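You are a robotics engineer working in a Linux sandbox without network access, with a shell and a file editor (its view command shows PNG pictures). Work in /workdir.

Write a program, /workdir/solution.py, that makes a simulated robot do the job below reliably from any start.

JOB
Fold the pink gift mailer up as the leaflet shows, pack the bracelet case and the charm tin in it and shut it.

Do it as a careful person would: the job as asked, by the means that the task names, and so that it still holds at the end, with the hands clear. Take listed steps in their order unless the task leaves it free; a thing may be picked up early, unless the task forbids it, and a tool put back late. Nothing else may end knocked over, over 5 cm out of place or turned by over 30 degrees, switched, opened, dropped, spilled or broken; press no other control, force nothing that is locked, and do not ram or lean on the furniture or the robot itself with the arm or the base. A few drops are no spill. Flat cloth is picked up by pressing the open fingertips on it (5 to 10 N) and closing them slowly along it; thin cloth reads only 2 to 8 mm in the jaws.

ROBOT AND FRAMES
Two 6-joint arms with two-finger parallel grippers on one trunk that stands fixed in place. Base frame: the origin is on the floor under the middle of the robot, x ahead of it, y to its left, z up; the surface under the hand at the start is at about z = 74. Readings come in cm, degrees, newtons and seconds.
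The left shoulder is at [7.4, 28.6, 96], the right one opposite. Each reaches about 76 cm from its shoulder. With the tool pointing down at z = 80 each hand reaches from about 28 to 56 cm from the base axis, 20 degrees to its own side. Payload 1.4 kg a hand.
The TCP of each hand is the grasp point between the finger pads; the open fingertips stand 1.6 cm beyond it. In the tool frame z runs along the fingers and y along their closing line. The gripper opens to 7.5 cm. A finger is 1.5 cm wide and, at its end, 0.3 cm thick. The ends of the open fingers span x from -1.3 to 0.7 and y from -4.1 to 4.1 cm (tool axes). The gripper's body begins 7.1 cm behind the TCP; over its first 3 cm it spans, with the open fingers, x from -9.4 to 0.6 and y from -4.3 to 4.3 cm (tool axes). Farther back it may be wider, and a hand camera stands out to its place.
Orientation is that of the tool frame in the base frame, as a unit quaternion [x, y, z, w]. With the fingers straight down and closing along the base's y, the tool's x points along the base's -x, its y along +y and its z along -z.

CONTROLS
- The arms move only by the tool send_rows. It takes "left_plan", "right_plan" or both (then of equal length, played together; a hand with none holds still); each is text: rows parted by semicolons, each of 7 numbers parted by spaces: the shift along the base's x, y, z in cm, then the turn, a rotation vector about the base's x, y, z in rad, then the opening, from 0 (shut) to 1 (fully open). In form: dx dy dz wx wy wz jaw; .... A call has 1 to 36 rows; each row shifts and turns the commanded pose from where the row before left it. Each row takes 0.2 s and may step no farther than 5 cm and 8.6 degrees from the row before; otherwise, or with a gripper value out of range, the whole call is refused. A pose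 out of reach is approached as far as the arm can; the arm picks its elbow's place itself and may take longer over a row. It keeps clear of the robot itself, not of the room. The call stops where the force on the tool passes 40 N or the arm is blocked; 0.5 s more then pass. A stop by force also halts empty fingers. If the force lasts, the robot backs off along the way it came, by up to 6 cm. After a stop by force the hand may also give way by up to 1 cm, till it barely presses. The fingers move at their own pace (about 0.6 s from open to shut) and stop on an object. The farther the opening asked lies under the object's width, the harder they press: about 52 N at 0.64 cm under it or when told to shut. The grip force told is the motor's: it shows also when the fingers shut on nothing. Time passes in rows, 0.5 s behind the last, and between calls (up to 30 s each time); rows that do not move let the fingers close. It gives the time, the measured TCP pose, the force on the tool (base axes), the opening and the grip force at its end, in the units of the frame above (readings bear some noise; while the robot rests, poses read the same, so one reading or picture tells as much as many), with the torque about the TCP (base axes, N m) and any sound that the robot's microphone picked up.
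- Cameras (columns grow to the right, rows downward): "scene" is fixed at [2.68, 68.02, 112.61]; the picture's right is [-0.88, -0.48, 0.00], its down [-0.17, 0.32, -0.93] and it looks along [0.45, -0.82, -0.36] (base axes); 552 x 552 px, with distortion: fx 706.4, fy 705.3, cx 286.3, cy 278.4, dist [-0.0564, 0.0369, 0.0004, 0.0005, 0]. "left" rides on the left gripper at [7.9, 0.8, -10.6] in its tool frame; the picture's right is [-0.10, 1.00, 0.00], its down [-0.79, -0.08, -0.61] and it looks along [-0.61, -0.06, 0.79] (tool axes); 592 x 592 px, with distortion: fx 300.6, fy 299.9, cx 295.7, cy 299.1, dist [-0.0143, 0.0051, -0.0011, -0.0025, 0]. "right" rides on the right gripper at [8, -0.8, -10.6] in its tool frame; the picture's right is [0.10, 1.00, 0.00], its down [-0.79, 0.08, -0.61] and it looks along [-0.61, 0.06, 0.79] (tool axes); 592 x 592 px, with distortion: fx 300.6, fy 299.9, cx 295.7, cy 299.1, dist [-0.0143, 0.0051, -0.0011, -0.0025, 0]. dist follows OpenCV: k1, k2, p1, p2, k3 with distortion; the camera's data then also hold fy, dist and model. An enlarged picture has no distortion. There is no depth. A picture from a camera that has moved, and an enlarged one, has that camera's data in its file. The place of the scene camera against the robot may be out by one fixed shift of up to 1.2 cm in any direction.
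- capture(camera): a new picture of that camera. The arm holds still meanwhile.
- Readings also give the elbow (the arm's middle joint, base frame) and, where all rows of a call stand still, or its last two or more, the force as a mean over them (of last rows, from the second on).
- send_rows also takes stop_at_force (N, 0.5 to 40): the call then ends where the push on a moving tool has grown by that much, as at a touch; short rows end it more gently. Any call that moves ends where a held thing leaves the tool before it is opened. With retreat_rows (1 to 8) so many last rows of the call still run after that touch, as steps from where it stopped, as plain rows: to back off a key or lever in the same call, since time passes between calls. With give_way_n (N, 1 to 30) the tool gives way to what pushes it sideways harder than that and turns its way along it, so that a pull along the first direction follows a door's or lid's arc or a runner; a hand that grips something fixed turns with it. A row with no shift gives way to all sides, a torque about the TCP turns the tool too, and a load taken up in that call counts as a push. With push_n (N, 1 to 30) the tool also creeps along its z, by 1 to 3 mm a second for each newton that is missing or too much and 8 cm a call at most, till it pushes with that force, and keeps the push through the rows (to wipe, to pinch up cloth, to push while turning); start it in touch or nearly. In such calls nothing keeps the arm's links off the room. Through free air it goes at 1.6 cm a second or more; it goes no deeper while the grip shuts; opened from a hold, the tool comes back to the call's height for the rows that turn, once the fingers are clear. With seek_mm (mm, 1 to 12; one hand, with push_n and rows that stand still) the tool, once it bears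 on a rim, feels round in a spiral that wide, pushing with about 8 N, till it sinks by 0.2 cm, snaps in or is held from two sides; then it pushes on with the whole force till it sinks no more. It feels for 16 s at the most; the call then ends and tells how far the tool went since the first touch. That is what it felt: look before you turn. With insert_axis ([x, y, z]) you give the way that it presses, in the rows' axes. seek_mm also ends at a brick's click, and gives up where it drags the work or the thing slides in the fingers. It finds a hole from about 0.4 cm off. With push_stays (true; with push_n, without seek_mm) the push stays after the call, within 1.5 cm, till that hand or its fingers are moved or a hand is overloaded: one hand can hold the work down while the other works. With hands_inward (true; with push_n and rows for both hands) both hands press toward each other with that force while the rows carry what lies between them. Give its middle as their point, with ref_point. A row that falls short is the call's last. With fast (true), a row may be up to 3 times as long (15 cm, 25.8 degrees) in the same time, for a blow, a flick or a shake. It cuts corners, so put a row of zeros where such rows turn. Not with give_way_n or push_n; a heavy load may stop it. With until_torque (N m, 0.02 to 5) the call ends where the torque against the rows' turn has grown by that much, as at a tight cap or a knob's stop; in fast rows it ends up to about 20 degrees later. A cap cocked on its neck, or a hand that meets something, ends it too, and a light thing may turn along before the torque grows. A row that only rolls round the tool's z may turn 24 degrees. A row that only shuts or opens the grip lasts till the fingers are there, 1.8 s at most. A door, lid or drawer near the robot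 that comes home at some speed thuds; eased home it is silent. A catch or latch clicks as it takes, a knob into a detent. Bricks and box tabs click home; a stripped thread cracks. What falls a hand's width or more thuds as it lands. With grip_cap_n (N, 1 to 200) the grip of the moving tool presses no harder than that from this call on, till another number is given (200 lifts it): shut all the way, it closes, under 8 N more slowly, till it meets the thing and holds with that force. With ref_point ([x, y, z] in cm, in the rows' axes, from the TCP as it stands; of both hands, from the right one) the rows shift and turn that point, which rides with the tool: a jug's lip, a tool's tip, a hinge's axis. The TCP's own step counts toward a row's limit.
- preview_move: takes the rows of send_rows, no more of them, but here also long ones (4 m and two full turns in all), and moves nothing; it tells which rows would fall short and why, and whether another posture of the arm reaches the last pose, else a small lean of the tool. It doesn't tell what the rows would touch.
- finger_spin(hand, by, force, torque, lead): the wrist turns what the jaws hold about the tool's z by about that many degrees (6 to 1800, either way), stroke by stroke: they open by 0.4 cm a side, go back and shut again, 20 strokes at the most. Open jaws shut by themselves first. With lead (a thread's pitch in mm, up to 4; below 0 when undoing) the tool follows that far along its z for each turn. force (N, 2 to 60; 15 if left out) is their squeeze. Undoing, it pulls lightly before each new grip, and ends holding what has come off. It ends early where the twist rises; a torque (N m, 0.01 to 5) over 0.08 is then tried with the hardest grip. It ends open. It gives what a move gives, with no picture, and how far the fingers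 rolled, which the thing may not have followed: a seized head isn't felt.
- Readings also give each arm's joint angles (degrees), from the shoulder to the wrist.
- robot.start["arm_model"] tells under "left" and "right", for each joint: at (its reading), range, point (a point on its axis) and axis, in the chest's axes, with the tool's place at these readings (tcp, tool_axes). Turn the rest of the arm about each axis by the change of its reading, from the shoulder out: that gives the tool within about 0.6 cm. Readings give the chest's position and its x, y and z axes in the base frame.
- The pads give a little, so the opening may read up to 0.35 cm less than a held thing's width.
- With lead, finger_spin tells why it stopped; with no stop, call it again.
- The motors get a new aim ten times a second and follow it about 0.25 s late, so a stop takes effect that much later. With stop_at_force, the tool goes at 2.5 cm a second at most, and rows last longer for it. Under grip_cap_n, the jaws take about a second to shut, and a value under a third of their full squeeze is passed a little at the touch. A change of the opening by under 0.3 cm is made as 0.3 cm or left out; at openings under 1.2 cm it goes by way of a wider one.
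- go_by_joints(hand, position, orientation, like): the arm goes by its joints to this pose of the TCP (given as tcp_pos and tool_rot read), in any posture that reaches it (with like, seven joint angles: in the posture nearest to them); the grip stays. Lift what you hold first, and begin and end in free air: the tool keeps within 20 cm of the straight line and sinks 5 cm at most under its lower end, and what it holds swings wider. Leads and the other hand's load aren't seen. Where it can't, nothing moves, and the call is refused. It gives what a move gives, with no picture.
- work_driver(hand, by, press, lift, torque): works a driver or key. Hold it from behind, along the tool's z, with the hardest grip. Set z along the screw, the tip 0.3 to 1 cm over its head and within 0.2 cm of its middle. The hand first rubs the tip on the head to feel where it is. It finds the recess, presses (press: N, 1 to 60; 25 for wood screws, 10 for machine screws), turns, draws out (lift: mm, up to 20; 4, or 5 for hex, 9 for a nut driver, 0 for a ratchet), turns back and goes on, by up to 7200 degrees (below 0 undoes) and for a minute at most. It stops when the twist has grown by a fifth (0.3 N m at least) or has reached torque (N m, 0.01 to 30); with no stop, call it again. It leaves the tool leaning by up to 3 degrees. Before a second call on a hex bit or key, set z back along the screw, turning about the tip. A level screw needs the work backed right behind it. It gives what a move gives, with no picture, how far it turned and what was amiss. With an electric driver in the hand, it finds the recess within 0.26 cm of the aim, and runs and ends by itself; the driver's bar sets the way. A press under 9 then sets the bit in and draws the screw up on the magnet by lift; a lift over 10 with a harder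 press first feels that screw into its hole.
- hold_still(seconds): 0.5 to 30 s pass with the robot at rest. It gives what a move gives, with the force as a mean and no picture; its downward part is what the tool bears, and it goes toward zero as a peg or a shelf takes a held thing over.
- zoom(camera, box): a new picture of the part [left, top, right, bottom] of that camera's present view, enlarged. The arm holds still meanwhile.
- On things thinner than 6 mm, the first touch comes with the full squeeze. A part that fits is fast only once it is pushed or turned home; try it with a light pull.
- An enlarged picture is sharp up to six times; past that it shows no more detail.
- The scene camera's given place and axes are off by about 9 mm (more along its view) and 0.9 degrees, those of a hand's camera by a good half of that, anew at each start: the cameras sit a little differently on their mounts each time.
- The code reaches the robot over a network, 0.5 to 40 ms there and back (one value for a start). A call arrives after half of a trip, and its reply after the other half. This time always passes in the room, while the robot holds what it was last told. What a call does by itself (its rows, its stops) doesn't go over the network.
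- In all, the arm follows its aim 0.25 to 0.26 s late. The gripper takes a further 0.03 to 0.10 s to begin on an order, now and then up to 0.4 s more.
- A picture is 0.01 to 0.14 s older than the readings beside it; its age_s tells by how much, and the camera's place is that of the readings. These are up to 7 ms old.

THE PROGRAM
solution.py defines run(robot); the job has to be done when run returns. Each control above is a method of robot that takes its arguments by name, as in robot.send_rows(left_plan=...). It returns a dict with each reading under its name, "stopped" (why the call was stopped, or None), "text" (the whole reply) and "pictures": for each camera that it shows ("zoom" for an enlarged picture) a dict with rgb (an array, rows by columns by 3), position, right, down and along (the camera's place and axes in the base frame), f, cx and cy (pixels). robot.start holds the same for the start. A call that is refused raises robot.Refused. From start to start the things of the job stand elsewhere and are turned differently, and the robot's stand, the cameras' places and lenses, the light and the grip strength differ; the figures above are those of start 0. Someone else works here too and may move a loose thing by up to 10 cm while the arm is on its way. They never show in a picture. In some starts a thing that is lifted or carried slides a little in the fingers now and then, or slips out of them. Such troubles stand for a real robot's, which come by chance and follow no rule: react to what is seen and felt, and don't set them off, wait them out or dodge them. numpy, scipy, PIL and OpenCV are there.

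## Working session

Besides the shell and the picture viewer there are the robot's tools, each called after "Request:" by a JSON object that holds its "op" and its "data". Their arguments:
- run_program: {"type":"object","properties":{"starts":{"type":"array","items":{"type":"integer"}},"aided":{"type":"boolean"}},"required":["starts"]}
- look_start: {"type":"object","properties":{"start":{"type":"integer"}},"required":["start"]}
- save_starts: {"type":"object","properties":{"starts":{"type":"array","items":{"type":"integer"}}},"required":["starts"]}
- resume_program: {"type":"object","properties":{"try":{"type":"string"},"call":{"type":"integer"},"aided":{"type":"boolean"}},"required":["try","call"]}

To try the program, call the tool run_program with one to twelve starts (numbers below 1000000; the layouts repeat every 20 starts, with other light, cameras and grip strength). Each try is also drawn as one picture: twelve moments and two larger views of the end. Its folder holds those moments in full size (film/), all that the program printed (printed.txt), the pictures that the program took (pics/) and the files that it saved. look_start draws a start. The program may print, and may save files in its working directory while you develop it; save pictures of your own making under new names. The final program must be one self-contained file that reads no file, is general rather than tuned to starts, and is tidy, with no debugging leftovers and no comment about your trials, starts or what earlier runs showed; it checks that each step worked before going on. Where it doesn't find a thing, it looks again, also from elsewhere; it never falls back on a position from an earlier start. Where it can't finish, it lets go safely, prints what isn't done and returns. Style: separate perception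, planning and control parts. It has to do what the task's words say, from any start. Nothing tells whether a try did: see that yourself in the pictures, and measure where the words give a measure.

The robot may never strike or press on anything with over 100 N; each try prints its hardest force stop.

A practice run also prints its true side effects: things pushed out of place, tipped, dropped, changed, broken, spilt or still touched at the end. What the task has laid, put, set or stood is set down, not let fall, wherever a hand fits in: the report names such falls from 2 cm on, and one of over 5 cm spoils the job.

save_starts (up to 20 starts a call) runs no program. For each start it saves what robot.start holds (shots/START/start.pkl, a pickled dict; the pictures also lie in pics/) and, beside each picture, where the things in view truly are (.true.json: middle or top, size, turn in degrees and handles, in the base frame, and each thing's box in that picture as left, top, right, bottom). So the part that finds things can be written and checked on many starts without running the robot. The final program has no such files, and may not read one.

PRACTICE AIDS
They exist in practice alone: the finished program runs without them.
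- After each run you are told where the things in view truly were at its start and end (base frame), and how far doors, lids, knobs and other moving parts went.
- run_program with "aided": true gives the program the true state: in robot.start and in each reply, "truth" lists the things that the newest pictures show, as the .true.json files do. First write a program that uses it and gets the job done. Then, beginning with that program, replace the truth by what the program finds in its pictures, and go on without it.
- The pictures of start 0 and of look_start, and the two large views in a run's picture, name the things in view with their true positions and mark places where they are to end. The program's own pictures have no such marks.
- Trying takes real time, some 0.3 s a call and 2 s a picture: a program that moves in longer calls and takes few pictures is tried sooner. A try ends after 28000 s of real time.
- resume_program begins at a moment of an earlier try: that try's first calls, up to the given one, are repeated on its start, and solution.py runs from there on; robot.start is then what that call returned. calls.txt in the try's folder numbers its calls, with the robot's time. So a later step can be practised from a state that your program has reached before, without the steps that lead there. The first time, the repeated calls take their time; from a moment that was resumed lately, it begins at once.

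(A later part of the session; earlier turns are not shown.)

```bash
cd /workdir; cat src/d_control.py
```

```text
# =============================================================================
# Control
# =============================================================================

JAW = 7.5
UNREACHED = 20.0
SERVO_GIVE = 1 / vec(5.2, 5.2, 5.2, 0.35, 0.35, 0.35)    # degrees per N m


class Station:
    """A place on a hand's way: the true pose, the opening, and the force exerted at the tool point ref."""

    def __init__(self, pose, jaw=None, push=(0, 0, 0), ref=TIP):
        self.pose, self.jaw, self.push, self.ref = pose, jaw, np.asarray(push, float), np.asarray(ref, float)

    @property
    def point(self):
        return carry(self.pose, self.ref)

    def shifted(self, shift):
        return Station(frame(None, shift) @ self.pose, self.jaw, self.push, self.ref)

    def toward(self, other, share):
        rotation = turn(np.degrees(turn_vector(other.pose[:3, :3] @ self.pose[:3, :3].T)), share) @ self.pose[:3, :3]
        ref = (1 - share) * self.ref + share * other.ref
        point = (1 - share) * self.point + share * other.point
        return Station(frame(rotation, point - rotation @ ref), (1 - share) * self.jaw + share * other.jaw,
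                       (1 - share) * self.push + share * other.push, ref)


class Control:
    """Moves the hands to true poses, by way of the estimate of the arms' errors."""

    def __init__(self, robot):
        self.robot = robot
        self.reading = robot.start
        chest = np.array(robot.start["chest position"], float)
        self.arms = {h: Arm(robot.start["arm_model"][h], chest) for h in HANDS}
        self.estimate = Estimate(self.arms)
        self.sent, self.aimed, self.station = {}, {}, {}
        self.clicked = False
        self.overloads = 0
        self.adrift = set()
        self.room = None
        for hand in HANDS:
            self.rebase(hand, min(JAW, round(self.opening(hand), 1)))

    # ---- readings

    def read_pose(self, hand):
        return frame(Rotation.from_quat(self.reading[hand + "_tool_rot"]).as_matrix(),
                     self.reading[hand + "_tcp_pos"])

    def joints(self, hand):
        return np.array(self.reading[hand + "_joint angles"], float)[JOINTS]

    def opening(self, hand):
        return self.reading[hand + "_grip_width"]

    def force(self, hand):
        return np.array(self.reading.get(hand + "_mean force", self.reading[hand + "_force"]), float)

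    def pose(self, hand):
        """Where the tool truly is."""
        return self.estimate.correction(hand, self.joints(hand)) @ self.read_pose(hand)

    def listen(self):
        self.clicked |= bool(re.search(r"heard:.*click", self.reading["text"]))

    def picture(self, hand, box=None):
        if box is None:
            data = self.robot.capture(camera=hand)["pictures"][hand]
        else:
            data = self.robot.zoom(camera=hand, box=list(box))["pictures"]["zoom"]
        return Picture(data, hand, self.joints(hand), self.read_pose(hand), self.opening(hand))

    # ---- from stations to rows

    def rebase(self, hand, jaw):
        """Takes the place where the hand stands as the place where it is told to be."""
        self.sent[hand], self.aimed[hand] = self.read_pose(hand), self.joints(hand)
        self.station[hand] = Station(self.pose(hand), jaw)

    def anchor(self, hand):
        """In free air: tells the arm outright to be where it is, so that later rows start from a known pose."""
        pose, joints, reading = self.read_pose(hand), self.joints(hand), self.reading
        with suppress(self.robot.Refused):
            self.reading = self.robot.go_by_joints(hand=hand, position=reading[hand + "_tcp_pos"],
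                                                   orientation=reading[hand + "_tool_rot"], like=reading[hand + "_joint angles"])
            self.sent[hand], self.aimed[hand] = pose, joints
            self.station[hand] = Station(self.pose(hand), self.station[hand].jaw)
            self.adrift.discard(hand)

    def joints_for(self, hand, station, seed):
        """The joint aims that bring the tool to a station with its force, and the miss."""
        arm = self.arms[hand]
        for _ in range(3):
            offsets, shoulder = self.estimate.arm_errors(hand, seed)
            goal = invert(shoulder) @ station.pose
            seed, before = arm.solve(goal, seed, offsets), seed
            if np.abs(seed - before).max() < 4:
                break
        pose, points, axes = arm.chain(seed + offsets)
        torque = np.cross(axes, carry(pose, station.ref) - points) @ station.push / 100
        give = torque * (SERVO_GIVE + self.estimate.sag(hand))
        joints = arm.allowed(seed + give)
        return joints, np.linalg.norm(pose_error(goal, arm.chain(joints - give + offsets)[0]))

    def lacks(self, hand, joints, jaw, margin=0.3):
        """How much room the hand and its wrist lack in a posture: from the trunk, and from the stands."""
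        pose, arm, _ = self.arms[hand].chain(joints)
        half = (JAW if jaw is None else jaw) / 2 + 0.3
        gripper = carry(pose, np.vstack([GRIPPER, TIP + half * EY, TIP - half * EY]))
        behind = np.r_[np.where(gripper[:, 2] < 91, 18.8, 15.5) - gripper[:, 0], 17 - arm[3:, 0], 0].max()
        if self.room is None:
            return behind, 0
        balls = carry(self.estimate.correction(hand, joints), np.vstack([gripper, 0.3 * arm[2] + 0.7 * arm[3], arm[3:5]]))
        return behind, max(self.room.overlap(balls, GIRTHS) + margin, 0)

    def crowding(self, hand, station):
        """How much room a hand lacks at a station; a great deal where it cannot get at all."""
        joints, miss = self.joints_for(hand, station, self.arms[hand].rest)
        behind, ahead = self.lacks(hand, joints, station.jaw)
        return UNREACHED + miss + behind if miss > 0.1 or behind > 0 else ahead

    def rows(self, hand, stations, step, exact=True):
        """Stations and joint aims, row by row, along straight lines."""
        out, last, joints = [], self.station[hand], self.aimed[hand]
        for station in stations:
            station = Station(station.pose, last.jaw if station.jaw is None else station.jaw, station.push, station.ref)
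            way = np.linalg.norm(carry(last.pose, station.ref) - station.point)
            angle = np.degrees(np.linalg.norm(turn_vector(station.pose[:3, :3] @ last.pose[:3, :3].T)))
            push = np.linalg.norm(station.push - last.push)
            count = int(np.ceil(max(way / step, angle / min(7.0, 2 + 3 * step), push / 8, 1e-6)))
            for k in range(1, count + 1):
                between = last.toward(station, k / count)
                joints, miss = self.joints_for(hand, between, joints)
                if exact and miss > (0.4 if k == count else 1.2):
                    raise Trouble(f"the {hand} hand cannot reach along its path")
                out.append((between, joints))
            last = station
        return out

    def send(self, rows, **options):
        """Sends rows, each a station and joint aims for one or both hands; returns why they were cut short."""
        plans = {hand: [] for hand in rows[0]}
        for row in rows:
            for hand, (station, joints) in row.items():
                pose, last = self.arms[hand].chain(joints)[0], self.sent[hand]
                numbers = [*(pose[:3, 3] - last[:3, 3]), *turn_vector(pose[:3, :3] @ last[:3, :3].T),
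                           np.clip(station.jaw / JAW, 0, 1)]
                plans[hand].append(" ".join(f"{v:.5f}" for v in numbers))
                self.station[hand], self.aimed[hand], self.sent[hand] = station, joints, pose
        self.reading = self.robot.send_rows(**{hand + "_plan": "; ".join(plan) for hand, plan in plans.items()},
                                            **options)
        self.listen()
        return self.reading["stopped"] or next((k for k in self.reading if "out of reach" in k), None)

    def split(self, rows):
        """The same rows, with more put between those that lie too far apart."""
        out, last = [], dict(self.aimed)
        for row in rows:
            count = 1
            for hand, (_, joints) in row.items():
                step = invert(self.arms[hand].chain(last[hand])[0]) @ self.arms[hand].chain(joints)[0]
                count = max(count, np.linalg.norm(step[:3, 3]) / 4.4, np.degrees(np.linalg.norm(turn_vector(step[:3, :3]))) / 7.6)
            for share in np.linspace(0, 1, int(np.ceil(count)) + 1)[1:]:
                out.append({hand: (station, last[hand] + share * (joints - last[hand]))
                            for hand, (station, joints) in row.items()})
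            last.update({hand: joints for hand, (_, joints) in row.items()})
        return out

    def start_afresh(self, fault):
        """After a stop, the arms are told to be where they stand."""
        for hand in HANDS:
            self.rebase(hand, self.station[hand].jaw)
        self.adrift.update(HANDS)
        self.overloads += "force" in fault

    def play(self, paths, **options):
        """Plays paths for one or both hands, and goes on where card only slipped from between the fingers."""
        length = max(len(path) for path in paths.values())
        rows = self.split([{hand: path[min(k, len(path) - 1)] for hand, path in paths.items()} for k in range(length)])
        slips = 0
        while rows:
            fault = self.send(rows[:36], **options)
            if not fault:
                rows = rows[36:]
                continue
            self.start_afresh(fault)
            slips += 1
            if "left the tool" not in fault or slips > 6:
                raise Trouble(f"a move was cut short: {fault}")
            stopped_in = re.search(r"row (\d+)", fault)
            done = min(int(stopped_in.group(1)) if stopped_in else 36, len(rows), 36) - 1
            rows = self.split(rows[done:])

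    def move(self, hand, *stations, step=3.0, rest=0, exact=True, **options):
        path = self.rows(hand, stations, step, exact)
        self.play({hand: path + path[-1:] * rest}, **options)

    def settle(self, hand, station, tries=3, within=0.15):
        """Shifts the aim till the tool has caught up with a station that it trails."""
        shift = np.zeros(3)
        for _ in range(tries):
            miss = station.point - carry(self.pose(hand), station.ref)
            if np.linalg.norm(miss) < within:
                break
            shift += np.clip(0.8 * miss, -1, 1)
            self.move(hand, station.shifted(shift), step=1.0)

    def move_both(self, step=3.0, **stations):
        """Moves both hands so that they pass their stations together."""
        for pair in zip(*stations.values()):
            self.play({hand: self.rows(hand, [station], step) for hand, station in zip(stations, pair)})

    def steered(self, hand, joints, most):
        """A posture, shifted by at most so far to where the hand has room."""
        arm, shift = self.arms[hand], 0.0
        pose = arm.chain(joints)[0]
        for _ in range(4):
            behind, ahead = self.lacks(hand, joints, None, margin=2.5)
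            if behind == ahead == 0:
                break
            shift = np.clip(shift + (behind or -ahead), -most, most)
            joints = arm.solve(frame(None, shift * EX) @ pose, joints)
        return joints

    def swing(self, **stations):
        """Takes hands through free air by their joints, steering clear of the trunk and the stands."""
        paths = {}
        for hand, station in stations.items():
            if hand in self.adrift or np.linalg.norm((self.read_pose(hand) - self.sent[hand])[:3, 3]) > 2.5:
                self.anchor(hand)
            start = self.aimed[hand]
            goal, miss = self.joints_for(hand, station, self.arms[hand].rest)
            if miss > 0.3:
                raise Trouble(f"the {hand} hand cannot reach its place")
            station = Station(station.pose, self.station[hand].jaw if station.jaw is None else station.jaw, ref=station.ref)
            count = int(np.ceil(max((np.abs(goal - start) / (3, 3, 4, 5, 5, 5)).max(), 1)))
            paths[hand] = [(station, self.steered(hand, start + (goal - start) * k / count, 1.5 * min(k, count - k)))
                           for k in range(1, count + 1)]
        self.play(paths)

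    def grip(self, hand, jaw, rows=5, **options):
        now = self.station[hand]
        self.play({hand: [(Station(now.pose, jaw, now.push, now.ref), self.aimed[hand])] * rows}, **options)

    def wait(self, seconds):
        self.reading = self.robot.hold_still(seconds=seconds)
        self.listen()
        if fault := self.reading["stopped"]:
            self.start_afresh(fault)
            raise Trouble(f"a wait was cut short: {fault}")

    def feel_down(self, hand, station, start):
        """Lowers the tool, from so far over a station, till it touches; returns how far over it the tool then is."""
        for lift in np.arange(start, -2.0, -0.3):
            self.move(hand, station.shifted(lift * EZ), step=1.0)
            if self.force(hand)[2] > 9:
                return carry(self.pose(hand), station.ref)[2] - station.point[2]
        raise Trouble(f"the {hand} hand finds nothing to press on")

    def bear_down(self, hand, station, start=0.5):
        """Sets the tool down by feel and presses with a station's push; returns how far that lifts the aim."""
        lift = self.feel_down(hand, Station(station.pose, station.jaw, ref=station.ref), start) + 0.2
        for _ in range(6):
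            self.move(hand, station.shifted(lift * EZ), step=1.0, rest=1)
            excess = self.force(hand)[2] + station.push[2]
            if abs(excess) < 2.5:
                break
            lift += np.clip(0.035 * excess, -0.5, 0.5)
        return lift

    def press_along(self, hand, stations, lift, chunk=3, **options):
        """Follows stations that press down, keeping their push by feel; returns the last lift of the aim."""
        for first in range(0, len(stations), chunk):
            part = stations[first:first + chunk]
            self.move(hand, *[station.shifted(lift * EZ) for station in part], step=0.8, **options)
            lift += np.clip((self.force(hand)[2] + part[-1].push[2]) / 35, -0.3, 0.4)
        return lift
```

```bash
cd /workdir; sed -n 1,330p src/e_planning.py
```

```text
# =============================================================================
# Planning
# =============================================================================

OWN = {"left": 1, "right": -1}
OTHER = {"left": "right", "right": "left"}
SETTING_TIME = 8.0
SIGHT = vec(1.7, 0, 16.7)       # the tool point in the middle of the camera's clear view


def tool_pose(point, heading, lean=0.0, toward=0.0, ref=TIP):
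    """The tool with its point ref at a place, turned by heading and leaning toward a bearing."""
    rotation = turn(vec(-sin(toward), cos(toward), 0), lean) @ turn(EZ, heading) @ FINGERS_DOWN
    return frame(rotation, np.asarray(point, float) - rotation @ ref)


def fingertip(side, gap):
    """The tool point at the end of one finger."""
    return TIP + (0, side * (gap / 2 + 0.12), 0)


def on_table(point, heading, lean=0.0, toward=0.0, jaw=None, push=(0, 0, 0), ref=TIP):
    """A station in the base's axes, with its height from the table."""
    return Station(tool_pose(np.add(point, (0, 0, TABLE)), heading, lean, toward, ref), jaw, push, ref)


def touches(station, points, margin=0.3):
    """Whether the hand at a station would meet any of these points."""
    x, y, z = carry(invert(station.pose), points).T
    depth, beside = TIP[2] - z + margin, np.abs(y) - station.jaw / 2
    fingers = ((depth > 0) & (x > -0.6 - 1.02 * depth - margin) & (x < 0.8 + margin)
               & (beside > -margin) & (beside < 0.35 + 0.35 * depth + margin) & (depth < 9))
    body = (depth >= 9) & (depth < 26) & (x > -9.7) & (x < np.where(depth > 10.6, 11.3, 1)) & (np.abs(y) < 4.8)
    return (fingers | body).any()


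class Crease:
    """The place where a panel that lies on the table is worked: on its hinge, facing out by a bearing."""

    def __init__(self, x, y, bearing, width):
        self.origin, self.bearing, self.width = vec(x, y, 0), bearing, width
        self.out = vec(cos(bearing), sin(bearing), 0)

    def point(self, out, up):
        return self.origin + out * self.out + up * EZ


class Mover:
    """Ways of the hands about the mailer, and looks at it."""

    def __init__(self, robot):
        self.control = Control(robot)
        self.estimate = self.control.estimate
        self.parked = {}
        self.mount_known = set()
        self.sightings = {}
        self.lost = False
        self.fixed = set()      # hinges that are held in place
        self.unsure = {}        # hinges that the next look has to find, each within a range
        self.hoped = {}         # angles at which the next look may show them held
        self.surveys = 0

    @property
    def pose(self):
        return self.estimate.mean[Estimate.POSE].copy()

    @property
    def room(self):
        return self.control.room

    @property
    def locked(self):
        return "front" in self.fixed

    @property
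    def closed(self):
        return "lid" in self.fixed

    def angle(self, hinge):
        return self.estimate.angles[hinge]

    def at(self, point, heading, lean=0.0, toward=0.0, jaw=None, push=(0, 0, 0), ref=TIP, mailer=None):
        """A station in the mailer's axes, with its height from the table."""
        x, y, yaw = self.pose if mailer is None else mailer
        base = frame(turn(EZ, yaw), (x, y, TABLE))
        return Station(base @ tool_pose(point, heading, lean, toward, ref), jaw, base[:3, :3] @ vec(*push), ref)

    def folded(self, panel, **angles):
        """A panel's pose in the mailer's axes, with some hinges at other angles."""
        return panel_frames(frame(None, EZ * CARD / 2), {**self.estimate.angles, **angles})[panel]

    def travel_height(self):
        """A height at which the fingertips clear the mailer as it stands."""
        frames = self.estimate.frames()
        return 3.0 + max(carry(frames[name], np.c_[panel.outline, np.zeros(len(panel.outline))])[:, 2].max()
                         for name, panel in PANELS.items())

    def raised(self, hand, station, height):
        """A station lifted to a height, and leant if it is out of reach or too near the stands there."""
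        point = vec(*station.point[:2], max(height, station.point[2]))
        axis = unit(np.cross(EZ, self.control.arms[hand].points[0] - point))
        rotations = [turn(axis, lean) @ station.pose[:3, :3] for lean in (0, 8, 16, 24, -8, -16)]
        return min((Station(frame(rotation, point - rotation @ station.ref), station.jaw, ref=station.ref) for rotation in rotations),
                   key=lambda leant: self.control.crowding(hand, leant))

    def rise(self, hand, height=None):
        now, height = self.control.station[hand], height or self.travel_height()
        if carry(now.pose, TIP)[2] < height - 0.5:
            self.control.move(hand, self.raised(hand, now, height), exact=False)

    def come_over(self, hand, station, height=None):
        height = height or self.travel_height()
        self.rise(hand, height)
        self.control.swing(**{hand: self.raised(hand, station, height)})

    def park(self, *hands):
        """Takes hands out to their own sides."""
        away = [hand for hand in hands if self.control.station[hand] is not self.parked.get(hand)]
        for hand in away:
            self.rise(hand, self.travel_height() + 3)
        if away:
            self.control.swing(**{hand: on_table((29, OWN[hand] * 38, 18), -OWN[hand] * 20) for hand in away})
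        self.parked.update({hand: self.control.station[hand] for hand in away})

    def hold_down(self, hand, x, y, heading, lean, toward, force=20):
        def press(height, push=0):
            return self.at((x, y, height), heading, lean, toward, 0, (0, 0, -push))

        self.come_over(hand, press(2))
        self.control.move(hand, press(1.2))
        self.control.bear_down(hand, press(CARD, force))

    def let_go(self, hand, jaw=4):
        self.control.grip(hand, jaw, rows=3)
        self.rise(hand)

    def back_off(self):
        """Hand by hand, lets go of the card, draws back along the fingers and lifts them clear."""
        control = self.control
        for hand in HANDS:
            now = control.station[hand]
            with suppress(Trouble):
                if carry(now.pose, TIP)[2] < self.travel_height() - 0.5:
                    free = Station(now.pose, JAW * (control.opening(hand) > 0.12), ref=now.ref)
                    control.move(hand, free, rest=4, exact=False, grip_cap_n=200)
                    control.move(hand, free.shifted(-4 * now.pose[:3, 2]), step=1.5, exact=False)
            with suppress(Trouble):
                self.rise(hand)

    @contextmanager
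    def guarded(self):
        """Frames a piece of work, and backs off if it goes wrong."""
        try:
            yield
        except Trouble as trouble:
            print(f"Backing off: {trouble}.")
            self.back_off()

    # ---- looking

    @contextmanager
    def checked(self, hand, y, changed=None, side=1):
        """Frames a piece of work, and looks at what came of it even if it went wrong."""
        with self.guarded():
            yield
        self.look(hand, y, changed, side)

    def within_reach(self, hand, view):
        """A view, moved toward the middle of the hand's range for as far as it must be."""
        way = vec(36, OWN[hand] * 10, view.point[2] + 3) - view.point
        for share in np.linspace(0, 1, 9):
            moved = self.raised(hand, view.shifted(share * way), 0)
            if self.control.crowding(hand, moved) < 0.5:
                break
        return moved

    def standing(self, *hinges):
        """Where to look for those of some folded creases that may have been brushed."""
        return {hinge: (self.angle(hinge) - 32, min(self.angle(hinge) + 10, 102)) for hinge in hinges
                if self.angle(hinge) > 45 and hinge not in self.fixed}

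    def fix(self, angles):
        """Notes that some hinges are held at these angles."""
        for hinge, angle in angles.items():
            self.estimate.expect(hinge, angle, 0.5)
            self.unsure.pop(hinge, None)
        self.fixed.update(angles)

    def picture_from(self, hand, station):
        self.control.swing(**{hand: station})
        if hand not in self.mount_known and self.estimate.see_fingertips(self.control.picture(hand, (170, 190, 430, 450))):
            self.mount_known.add(hand)
        return self.control.picture(hand)

    def look(self, hand, y, changed=None, side=1, alone=True):
        """Looks down on the mailer at y from two sides and brings the estimate up to date."""
        s = OWN[hand]
        self.unsure.update(changed or {})
        if alone:
            self.rise(hand)
            self.park(OTHER[hand])
        for back in (0, 9):
            views = [self.at((0, y, 3 + back / 2), -s * 90, 14 + back, s * 90, JAW, ref=SIGHT),
                     self.at((2.5 * side - 1.5, y, 3 + back / 2), -s * 15, 10 + back, s * 150, JAW, ref=SIGHT)]
            self.rise(hand)
            pictures = [self.picture_from(hand, self.within_reach(hand, view)) for view in views]
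            self.estimate.loosen(1.0, 3.0)
            for hinge in HINGES:
                self.estimate.slacken(hinge, 1.5 if self.angle(hinge) > 3 and hinge not in self.fixed else 0.2)
            if self.hoped and self.estimate.shows(pictures, self.hoped):
                self.fix(self.hoped)
            if self.closed or self.estimate.track(pictures, self.unsure):
                self.unsure, self.hoped, self.lost = {}, {}, False
                return pictures
        raise Trouble("the mailer is not where it was seen")

    def pictures_of_table(self):
        """Pictures of the whole table, from somewhat other places each time."""
        pictures, (dx, swerve) = [], ((0, 0), (-2, -25), (2, 25))[self.surveys % 3]
        self.surveys += 1
        for hand in HANDS:
            self.park(*HANDS)
            s = OWN[hand]
            for x, y, heading in ((40, 10, -20), (28, 6, -35), (38, 24, -90), (36, 52, -75)):
                views = [self.raised(hand, on_table((x + k * dx, s * y, 18), s * (heading + k * swerve), jaw=JAW), self.travel_height())
                         for k in (1, 0)]
                pictures.append(self.picture_from(hand, min(views, key=lambda view: self.control.crowding(hand, view))))
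        self.park(*HANDS)
        return sorted(pictures, key=lambda picture: -(picture.contrast.colour > 0).sum())

    def note_things(self, pictures, things):
        """Keeps the best sighting of each thing; returns the things that were seen."""
        seen = []
        for thing in things:
            fit, place, yaw = max((thing.find(*view) for view in self.estimate.views(pictures)), key=lambda f: f[0])
            if fit > 0.78:
                self.sightings[thing] = (place, yaw)
                seen.append(thing)
        return seen

    def survey(self):
        """Finds the blank, the free part of the table and the things to pack."""
        pictures = self.pictures_of_table()
        if not self.estimate.fit_pose(pictures):
            raise Trouble("the flat mailer is not to be seen")
        things = [(self.sightings[thing][0], thing.radius) for thing in self.note_things(pictures, THINGS)]
        self.control.room = Room(self.estimate.views(pictures), surface_points(self.estimate.frames(), 1.0), things)
        self.lost = False

    def find_mailer(self):
        """Looks all over the table for the mailer, and at every crease that may have given way."""
        pictures = self.pictures_of_table()
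        for hinge, angle in self.estimate.angles.items():
            if angle > 3 and hinge not in self.fixed:
                self.unsure.setdefault(hinge, (max(angle - 30, 0), angle + 14))
        self.estimate.loosen(10, 15)
        self.estimate.track(pictures, self.unsure)
        self.look("left", 0)
        self.look("right", -16)

    def calibrate(self):
        """Learns each arm's errors from close pictures of the blank, in postures like those of the work."""
        x = min(38, self.room.stands[np.abs(self.room.y) < 22].min() - 13)
        self.estimate.loosen(1.0, 3.0)
        for hand in ("right", "left"):
            self.park(OTHER[hand])
            s = OWN[hand]
            for dx, y, z, heading, lean, toward in ((3, 16, 8, 0, 40, 90), (6, 12, 6, 10, 10, 170), (0, 2, 8, -95, 25, 90),
                                                    (7, 8, 6, -80, 5, 150), (-8, 8, 6, -85, 0, 0), (0, 8, 8, -60, 15, -90)):
                station = on_table((x + dx, s * y + self.pose[1] - 5, z), s * heading, lean, s * toward, JAW)
                if not self.control.crowding(hand, station):
                    self.estimate.fit_pose([self.picture_from(hand, station)])


class Folder(Mover):
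    """The folds."""

    def lift_edge(self, hand, crease, heading):
        """Bends a flat panel up: one fingertip pins its parent while the other pad carries its edge."""
        control, width, span, force = self.control, crease.width, JAW - 0.85, max(26 - 2 * self.control.overloads, 22)
        inner = -np.sign(vec(-sin(heading), cos(heading), 0) @ crease.out)

        def pinch(roll, gap, press, jaw, height=0.0):
            return self.at(crease.point(width - span, CARD + height), heading, roll, crease.bearing + 180,
                           jaw, (0, 0, -press), fingertip(inner, gap))

        def squeeze(roll, jaw, lift):
            above = roll + 4 * (control.opening(hand) < JAW - 0.5)
            path = [(above, control.station[hand].jaw)] * 2 + [(above, JAW)] * 2 + [(roll, JAW)] * 2 + [(roll, jaw)] * 4
            return control.press_along(hand, [pinch(r, span - 0.2, force, opening) for r, opening in path], lift, chunk=10)

        def edge(angle):
            return vec(held - width * (1 - cos(angle)) + 0.15 * sin(angle), width * sin(angle) - 0.15 * cos(angle) - 0.15)

        self.come_over(hand, pinch(2, JAW, 0, JAW))
        control.move(hand, pinch(2, JAW, 0, JAW, 1.4), grip_cap_n=13)
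        lift = control.bear_down(hand, pinch(2, JAW, force, JAW), 0.8)
        for roll in np.arange(2, -4.5, -1.2):
            lift = squeeze(roll, span - 1.1, lift)
            if control.opening(hand) > span - 0.9:
                break
        for deeper in (1.8, 1.1):
            caught, roll = control.opening(hand), roll - deeper
            lift = squeeze(roll, width - 1, lift)
            if control.opening(hand) < caught + 0.15:
                break
        gap = held = control.opening(hand)
        offset, slant = edge(0) @ vec(sin(2.6), cos(2.6)), roll + 2.6
        for angles in np.arange(4, 37, 4).reshape(3, 3):
            if control.opening(hand) < max(gap, width) - 0.6:
                break
            stations = []
            for angle in angles:
                gap = np.sqrt(edge(angle) @ edge(angle) - offset ** 2)
                roll = slant + np.degrees(np.arctan2(*edge(angle)[::-1]) - np.arctan2(offset, gap))
                stations.append(pinch(roll, gap, force, width - 1))
            lift = control.press_along(hand, stations, lift)
        else:
            control.wait(SETTING_TIME / 2)
        control.move(hand, pinch(roll, JAW, 8, JAW, lift / 2), pinch(min(roll, 12), JAW, 5, JAW),
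                     pinch(np.clip(roll, 0, 10), JAW, 0, JAW, 3), step=0.8)

    def fold_over(self, hand, crease, heading, lean, toward, start, end, push):
        """Carries a lifted panel over, well past upright, and lets the crease set."""
        control, width = self.control, crease.width

        def finger(out, up, push=(0, 0)):
            return self.at(crease.point(out, up), heading, lean, toward, 0, push[0] * crease.out + push[1] * EZ)
```

```bash
cd /workdir; sed -n 330,600p src/e_planning.py
```

```text
        def on_edge(angle):
            return finger(width * cos(angle) + 0.45, low + max(width * sin(angle) - 0.95, 0), (angle / 30 - push, 2))

        def on_face(angle, force=0):
            radius = width - np.interp(angle, (100, 150), (0.9, 1.5))
            return finger(radius * cos(angle), CARD / 2 + radius * sin(angle), (-force * sin(angle), force * cos(angle)))

        low = 0.5
        if start < 25:
            self.come_over(hand, finger(-2.5, 3))
            control.move(hand, finger(-2.5, 2), grip_cap_n=200)
            low = control.feel_down(hand, finger(-2.5, CARD), 0.9) + 0.05
            control.move(hand, finger(-2.5, 4.5), finger(width + 1.5, 4.5))
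        else:
            self.come_over(hand, finger(width + 1.5, 3))
        control.move(hand, finger(width + 1.5, 2), grip_cap_n=200)
        control.move(hand, finger(width + 1.4, low), finger(width * cos(start) + 0.5, low),
                     *[on_edge(a) for a in np.arange(start, 66, 10)], step=0.6)
        control.move(hand, *[on_face(a, 3 + max(110 - a, 0) / 15) for a in [*range(80, end, 10), end]], step=1.5)
        control.settle(hand, on_face(end, 3))
        control.wait(SETTING_TIME)
        control.move(hand, *[on_face(a) for a in range(end - 10, int(0.6 * end) - 10, -10)], finger(3.5, width - 0.9), step=1.5)

    def grip_side(self, hand, side, y):
        """Takes a standing side wall by its top edge and keeps it nearly upright."""
        def grip(angle, jaw):
            station = self.at((side * (SIDE_X + 3.0 / np.tan(np.radians(angle))), y, 4.0), -OWN[hand] * 90, 35,
                              OWN[hand] * 90, jaw)
            tilt = small_frame(0.0, self.estimate.floor[:3, 1] * side * 4, station.point)
            return Station(tilt @ station.pose, jaw)

        angle = self.estimate.angles[SIDES[side] + " side"]
        self.come_over(hand, grip(angle, 4))
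        self.control.move(hand, grip(angle, 4), step=2, grip_cap_n=30)
        self.control.move(hand, grip(86, 0), rest=5)

    def sweep_ear(self, hand, side, end, start, stop):
        """Sweeps an ear in, well past square, and lets the crease set."""
        control = self.control
        hinge = vec(side * (SIDE_X + 0.15), end * EAR_Y, 2.5)

        def finger(angle, force=0.0, clear=0.7):
            along, normal = vec(-side * sin(angle), end * cos(angle), 0), vec(side * cos(angle), end * sin(angle), 0)
            radius = np.interp(angle, (90, 140), (4.8, 3.9))
            return self.at(hinge + radius * along + clear * normal, -end * 90, 38, end * 90, 0, -force * normal)

        self.come_over(hand, finger(start, clear=2.6))
        control.move(hand, finger(start, clear=2.6))
        control.move(hand, *[finger(a, a / 70) for a in [*np.arange(start, stop, 15), stop]], step=1.0)
        control.settle(hand, finger(stop, stop / 70))
        control.wait(SETTING_TIME)
        control.move(hand, *[finger(a) for a in (120, 100, 80, 60)], step=1.5)

    def astride_front(self, z, jaw, push=0):
        """The left hand's fingers on either side of the front wall."""
        return self.at((0, 7.3, z), 0, jaw=jaw, push=(0, 0, -push))

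    def heel_on_front(self, z, jaw, push=0):
        """The same, leant along the wall so that the heel of the gripper comes down on its top."""
        return self.at((5.8, 7.3, z), 0, 27, 0, jaw, (0, 0, -push), HEEL)

    def roll_front(self):
        """Stands the front wall up and rolls its inner wall down over the ears; ends with both between the left fingers."""
        control = self.control

        def side_grip(x, z, jaw, push=0):
            return self.at((-x, -1.8, z), 90, 30, -90, jaw, (0, 0, -push))

        def finger(y, z, gap=0.0, which=-1):
            return self.at((0, y, z), 0, 48, 90, gap, ref=fingertip(which, gap))

        def on_inner(roll, inner, radius, lean):
            """One fingertip presses the inner wall while the other backs the front wall."""
            panel = self.folded("inner", front=90, roll=roll, inner=inner)
            point = carry(panel, (0, INNER_Y + radius, -0.3))
            gap = np.clip((7.95 - point[1]) / cos(lean) + 0.6, 3 if roll + inner < 140 else 0, JAW)
            return self.at(point, 0, lean, 90, gap, 18 / (radius + 0.6) * panel[:3, 2], fingertip(-1, gap))

        flat = self.angle("front") < 25
        self.come_over("left", finger(21.5, 9))
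        self.come_over("right", side_grip(9.3, 8, 4))
        control.move("right", side_grip(9.3, 1.6, 4), step=2, grip_cap_n=40)
        control.move("right", side_grip(SIDE_X, 1.3, 0), rest=5)
        control.move("right", side_grip(SIDE_X, 1.3, 0, 18))
        if flat:
            control.move("left", finger(21.5, 2), grip_cap_n=60)
            control.move("left", finger(20.5, 0.5), finger(18.8, 0.5), finger(18.0, 1.6), step=0.6)
            control.move("left", finger(15.4, 5.4), finger(12, 8.4), finger(8.6, 9.6, 3), step=0.8)
            for stage in ((12, 18, 3.2, 48), (28, 26, 3.2, 46), (40, 36, 3.1, 42)):
                control.move("left", on_inner(*stage), step=0.5)
        else:
            control.move("left", finger(20, 9, JAW, 1), finger(16, 2.4, JAW, 1), grip_cap_n=60)
            control.move("left", finger(8.2, 2.6, JAW, 1), step=0.8)
        for stage in ((48, 44, 2.8, 38), (54, 56, 2.9, 32), (62, 68, 3.4, 26), (68, 78, 3.8, 16), (70, 92, 3.7, 7), (70, 102, 3.7, 3)):
            control.move("left", on_inner(*stage), step=0.5)
        control.move("left", self.astride_front(2.3, 1.4), rest=3, grip_cap_n=12)
        control.move("left", self.astride_front(1.8, 0.2), rest=6, step=0.6, grip_cap_n=20)
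        control.move("left", self.astride_front(2.3, 1.3), self.heel_on_front(7.3, 1.3), step=1, grip_cap_n=12)
        control.move("right", side_grip(SIDE_X, 1.3, 3), rest=3)
        control.move("right", side_grip(SIDE_X, 9, 3))

    def work_wall_down(self):
        """The right hand bears on top of the rolled wall while the left works the inner wall to and fro."""
        control = self.control

        def on_top(z, push=0):
            return self.at((-5.5, 7.9, z), -45, 45, -105, 0, (0, -0.2 * push, -push))

        control.swing(right=on_top(11).shifted(-6 * EY))
        control.move("right", on_top(8))
        control.move("right", on_top(6.5), step=0.5)
        for push, squeeze in ((14, 10), (21, 10), (27, 10), (27, 16), (29, 8), (30, 12)):
            control.move("right", on_top(6.2, push), step=0.5, rest=1)
            control.move("left", self.astride_front(2.0, 1.3), rest=4, grip_cap_n=60)
            if control.clicked:
                break
            control.move("left", self.astride_front(2.0, 0.2), rest=6, grip_cap_n=squeeze)
            control.move("left", self.astride_front(1.6, 0.2, 15), rest=2)
        control.move("right", on_top(6.5), on_top(9), on_top(11).shifted(-8 * EY))
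        self.park("right")
        control.grip("left", 2.5, rows=4)
        self.let_go("left", JAW)

    def press_tabs(self):
        """Presses straight down on the rolled wall till its tabs are all the way in their slots."""
        control = self.control

        def on_top(y, z, push=0):
            return self.at((0, y, z), -90, 10, -90, 0, (0, 0, -push))

        self.come_over("left", on_top(7.6, 9))
        for y in (7.6, 8.1, 7.2):
            control.move("left", on_top(y, 7.4), step=1, grip_cap_n=200)
            control.bear_down("left", on_top(y, WALL + CARD, 28), 0.9)
            control.wait(SETTING_TIME / 2)
            slipped_off = carry(control.pose("left"), TIP)[2] < TABLE + WALL - 0.9
            control.move("left", on_top(y, 7.4), step=1)
            if control.clicked and not slipped_off:
                break

    def pinch_front(self):
        """The left hand holds the tray down by its front wall."""
        self.come_over("left", self.astride_front(8, 4))
        self.control.move("left", self.astride_front(3.8, 4), step=2, grip_cap_n=20)
        self.control.grip("left", 0)
        self.control.move("left", self.astride_front(3.8, 0, 5))

    def lid_point(self, panel, y, back, lid, flap=0.0, out=0.0):
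        """A point on the middle line of a panel behind the floor, so far off its outer face (mailer axes)."""
        return carry(self.folded(panel, back=back, lid=lid, flap=flap), (0, y, -out))

    def lid_lies(self):
        """Whether the lid's end is too near the table for a finger to pass under it."""
        return self.lid_point("lid", FLAP_Y, self.angle("back"), self.angle("lid"))[2] < 2.1

    def lift_lid(self):
        """Lifts the lid by its flap till it stays off the table."""
        control, flap = self.control, self.estimate.angles["flap"]

        def grip(back, jaw, depth=2.3):
            lid = min(back / 2, 8)
            lean = max(90 - flap - back - lid, -16)
            return self.at(self.lid_point("flap", FLAP_END + depth, back, lid, 90 - lean - back - lid), 0, lean, -90, jaw)

        self.come_over("right", grip(0, 3, -2))
        control.move("right", grip(0, 3, -2), grip(0, 3), step=1.5, grip_cap_n=30)
        control.grip("right", 0)
        control.move("right", *[grip(back, 0) for back in range(6, 43, 6)], step=1.5, exact=False)
        control.wait(4)
        control.move("right", *[grip(back, 0) for back in (36, 30, 24, 18)], step=1.5, exact=False)
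        control.grip("right", 3, rows=3)
        control.move("right", grip(18, 3, -3))

    def behind_lid(self, back, lid, radius, lean=48):
        """The right fingertips on the lid's outer face, so far from its hinge."""
        return self.at(self.lid_point("lid", LID_Y - radius, back, lid, out=0.45), 0, lean, -90, 0)

    def raise_back(self):
        """Takes the lid from below and pushes the back wall upright."""
        control, angles, lean = self.control, self.estimate.angles, 48
        along, under = vec(0, sin(lean), -cos(lean)), vec(0, -cos(lean), -sin(lean))

        def finger(point):
            return self.at(np.maximum(point, (0, -99, 1.3)), 0, lean, -90, 0)

        def under_end(rise):
            end = self.lid_point("lid", FLAP_Y, angles["back"] + 0.6 * rise, angles["lid"] + 0.4 * rise)
            return end + 2 * along + 0.65 * under

        rises = np.arange(0, 76 - angles["back"] - angles["lid"], 6)
        if len(rises):
            start = under_end(0) + (0, -0.5, -0.7)
            self.come_over("right", finger(start - 7 * EY))
            control.move("right", finger(start - 7 * EY + 2 * EZ), step=2)
            control.move("right", finger(start - 4 * EY), step=0.8)
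            control.settle("right", finger(start - 4 * EY), tries=1, within=0.3)
            control.move("right", control.station["right"].shifted(4 * self.estimate.floor[:3, 1]), step=1)
            control.move("right", *[finger(under_end(rise)) for rise in rises], finger((0, -14, 14)), step=1.5)
        else:
            self.come_over("right", finger((0, -17, 12)), TABLE + 14)
        for point in ((0, -11.4, 10), (0, -10, 5), (0, -8.2, 5)):
            control.move("right", finger(point), step=1.5)
        control.settle("right", finger((0, -8.2, 5)), tries=1)

    def close_lid(self):
        """With the back wall up: brings the lid over, tucks its flap in behind the front wall and presses it shut."""
        control = self.control

        def on_lid(angle, radius, lean=48, gap=0.0, force=None):
            force = 22 / radius if force is None else force
            return self.at(self.lid_point("lid", LID_Y - radius, 90, angle, out=0.2), 0, lean, -90, gap,
                           force * vec(0, cos(angle), -sin(angle)), fingertip(1, gap))

        def astride(angle, force):
            """One finger presses the lid while the other backs the back wall."""
            return on_lid(angle, np.interp(angle, (60, 75, 90), (6.5, 7.0, 7.3)), np.interp(angle, (60, 90), (38, 12)), JAW, force)

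        def backstop(z, lean, gap):
            return self.at((0, 7.7, z), 0, lean, 90, gap, ref=fingertip(1, gap))

        def tip(y, z, push=0):
            return self.at((0, y, z), 0, 55, 90, 0, (0, -push, 0))

        def on_flap(angle):
            return tip(*self.lid_point("flap", FLAP_Y - 3.8, 90, 58, angle, out=0.35)[1:], max(angle - 65, 0) / 14)

        control.move("right", self.behind_lid(78, 0, 0.0), self.behind_lid(80, 3, 6), on_lid(5, 7.5), on_lid(15, 7.5), step=1)
        control.move("left", backstop(3.8, 0, 1.2), rest=2)
        control.move("left", backstop(4.2, 0, 3), backstop(5.2, 15, 3), backstop(5.3, 55, 3), backstop(5.3, 55, 1.8), step=1)
        control.move("right", *[on_lid(angle, 7.5) for angle in (25, 35, 42, 52)], step=0.8)
        control.move("right", on_lid(54, 7.3, 24), on_lid(54, 7, 24, JAW), step=0.8, rest=3)
        control.move("right", on_lid(60, 6.5, 38, JAW), step=0.8)
        control.settle("right", on_lid(60, 6.5, 38, JAW))
        control.move("left", tip(12.5, 6.5), tip(14, 11), tip(12, 14.5), on_flap(35), step=2)
        control.move("left", *[on_flap(angle) for angle in (50, 60, 70, 80, 90, 100, 112)], step=0.8)
        control.move_both(step=0.8, left=[tip(5.5, 8.4, 3), tip(5.7, 7.3, 3), tip(6.3, 7.2, 3)],
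                          right=[astride(angle, 5) for angle in (66, 72, 77)])
        control.move("left", tip(12, 8.5), step=1.5)
        for angle in (80, 84):
            control.move("right", astride(angle, 8), step=0.6)
        control.wait(4)
        control.move("right", astride(80, 0), step=0.6)
        control.move("right", astride(80, 0).shifted((0, -1.5, 0)), astride(80, 0).shifted((0, -5, 8)), step=1.5)

    def press_lid(self):
        """Presses the lid down at its front, till its flap and wings are all the way in."""
        def on_lid(z, push=0):
            return self.at((0, 3.5, z), 0, 10, 90, 0, (0, 0, -push))

        self.come_over("left", on_lid(12))
        self.control.move("left", on_lid(WALL + 1.5), step=0.8)
        self.control.bear_down("left", on_lid(WALL, 10), 1.2)
        self.control.wait(SETTING_TIME)
        self.control.move("left", on_lid(WALL + 2), step=0.8)
```

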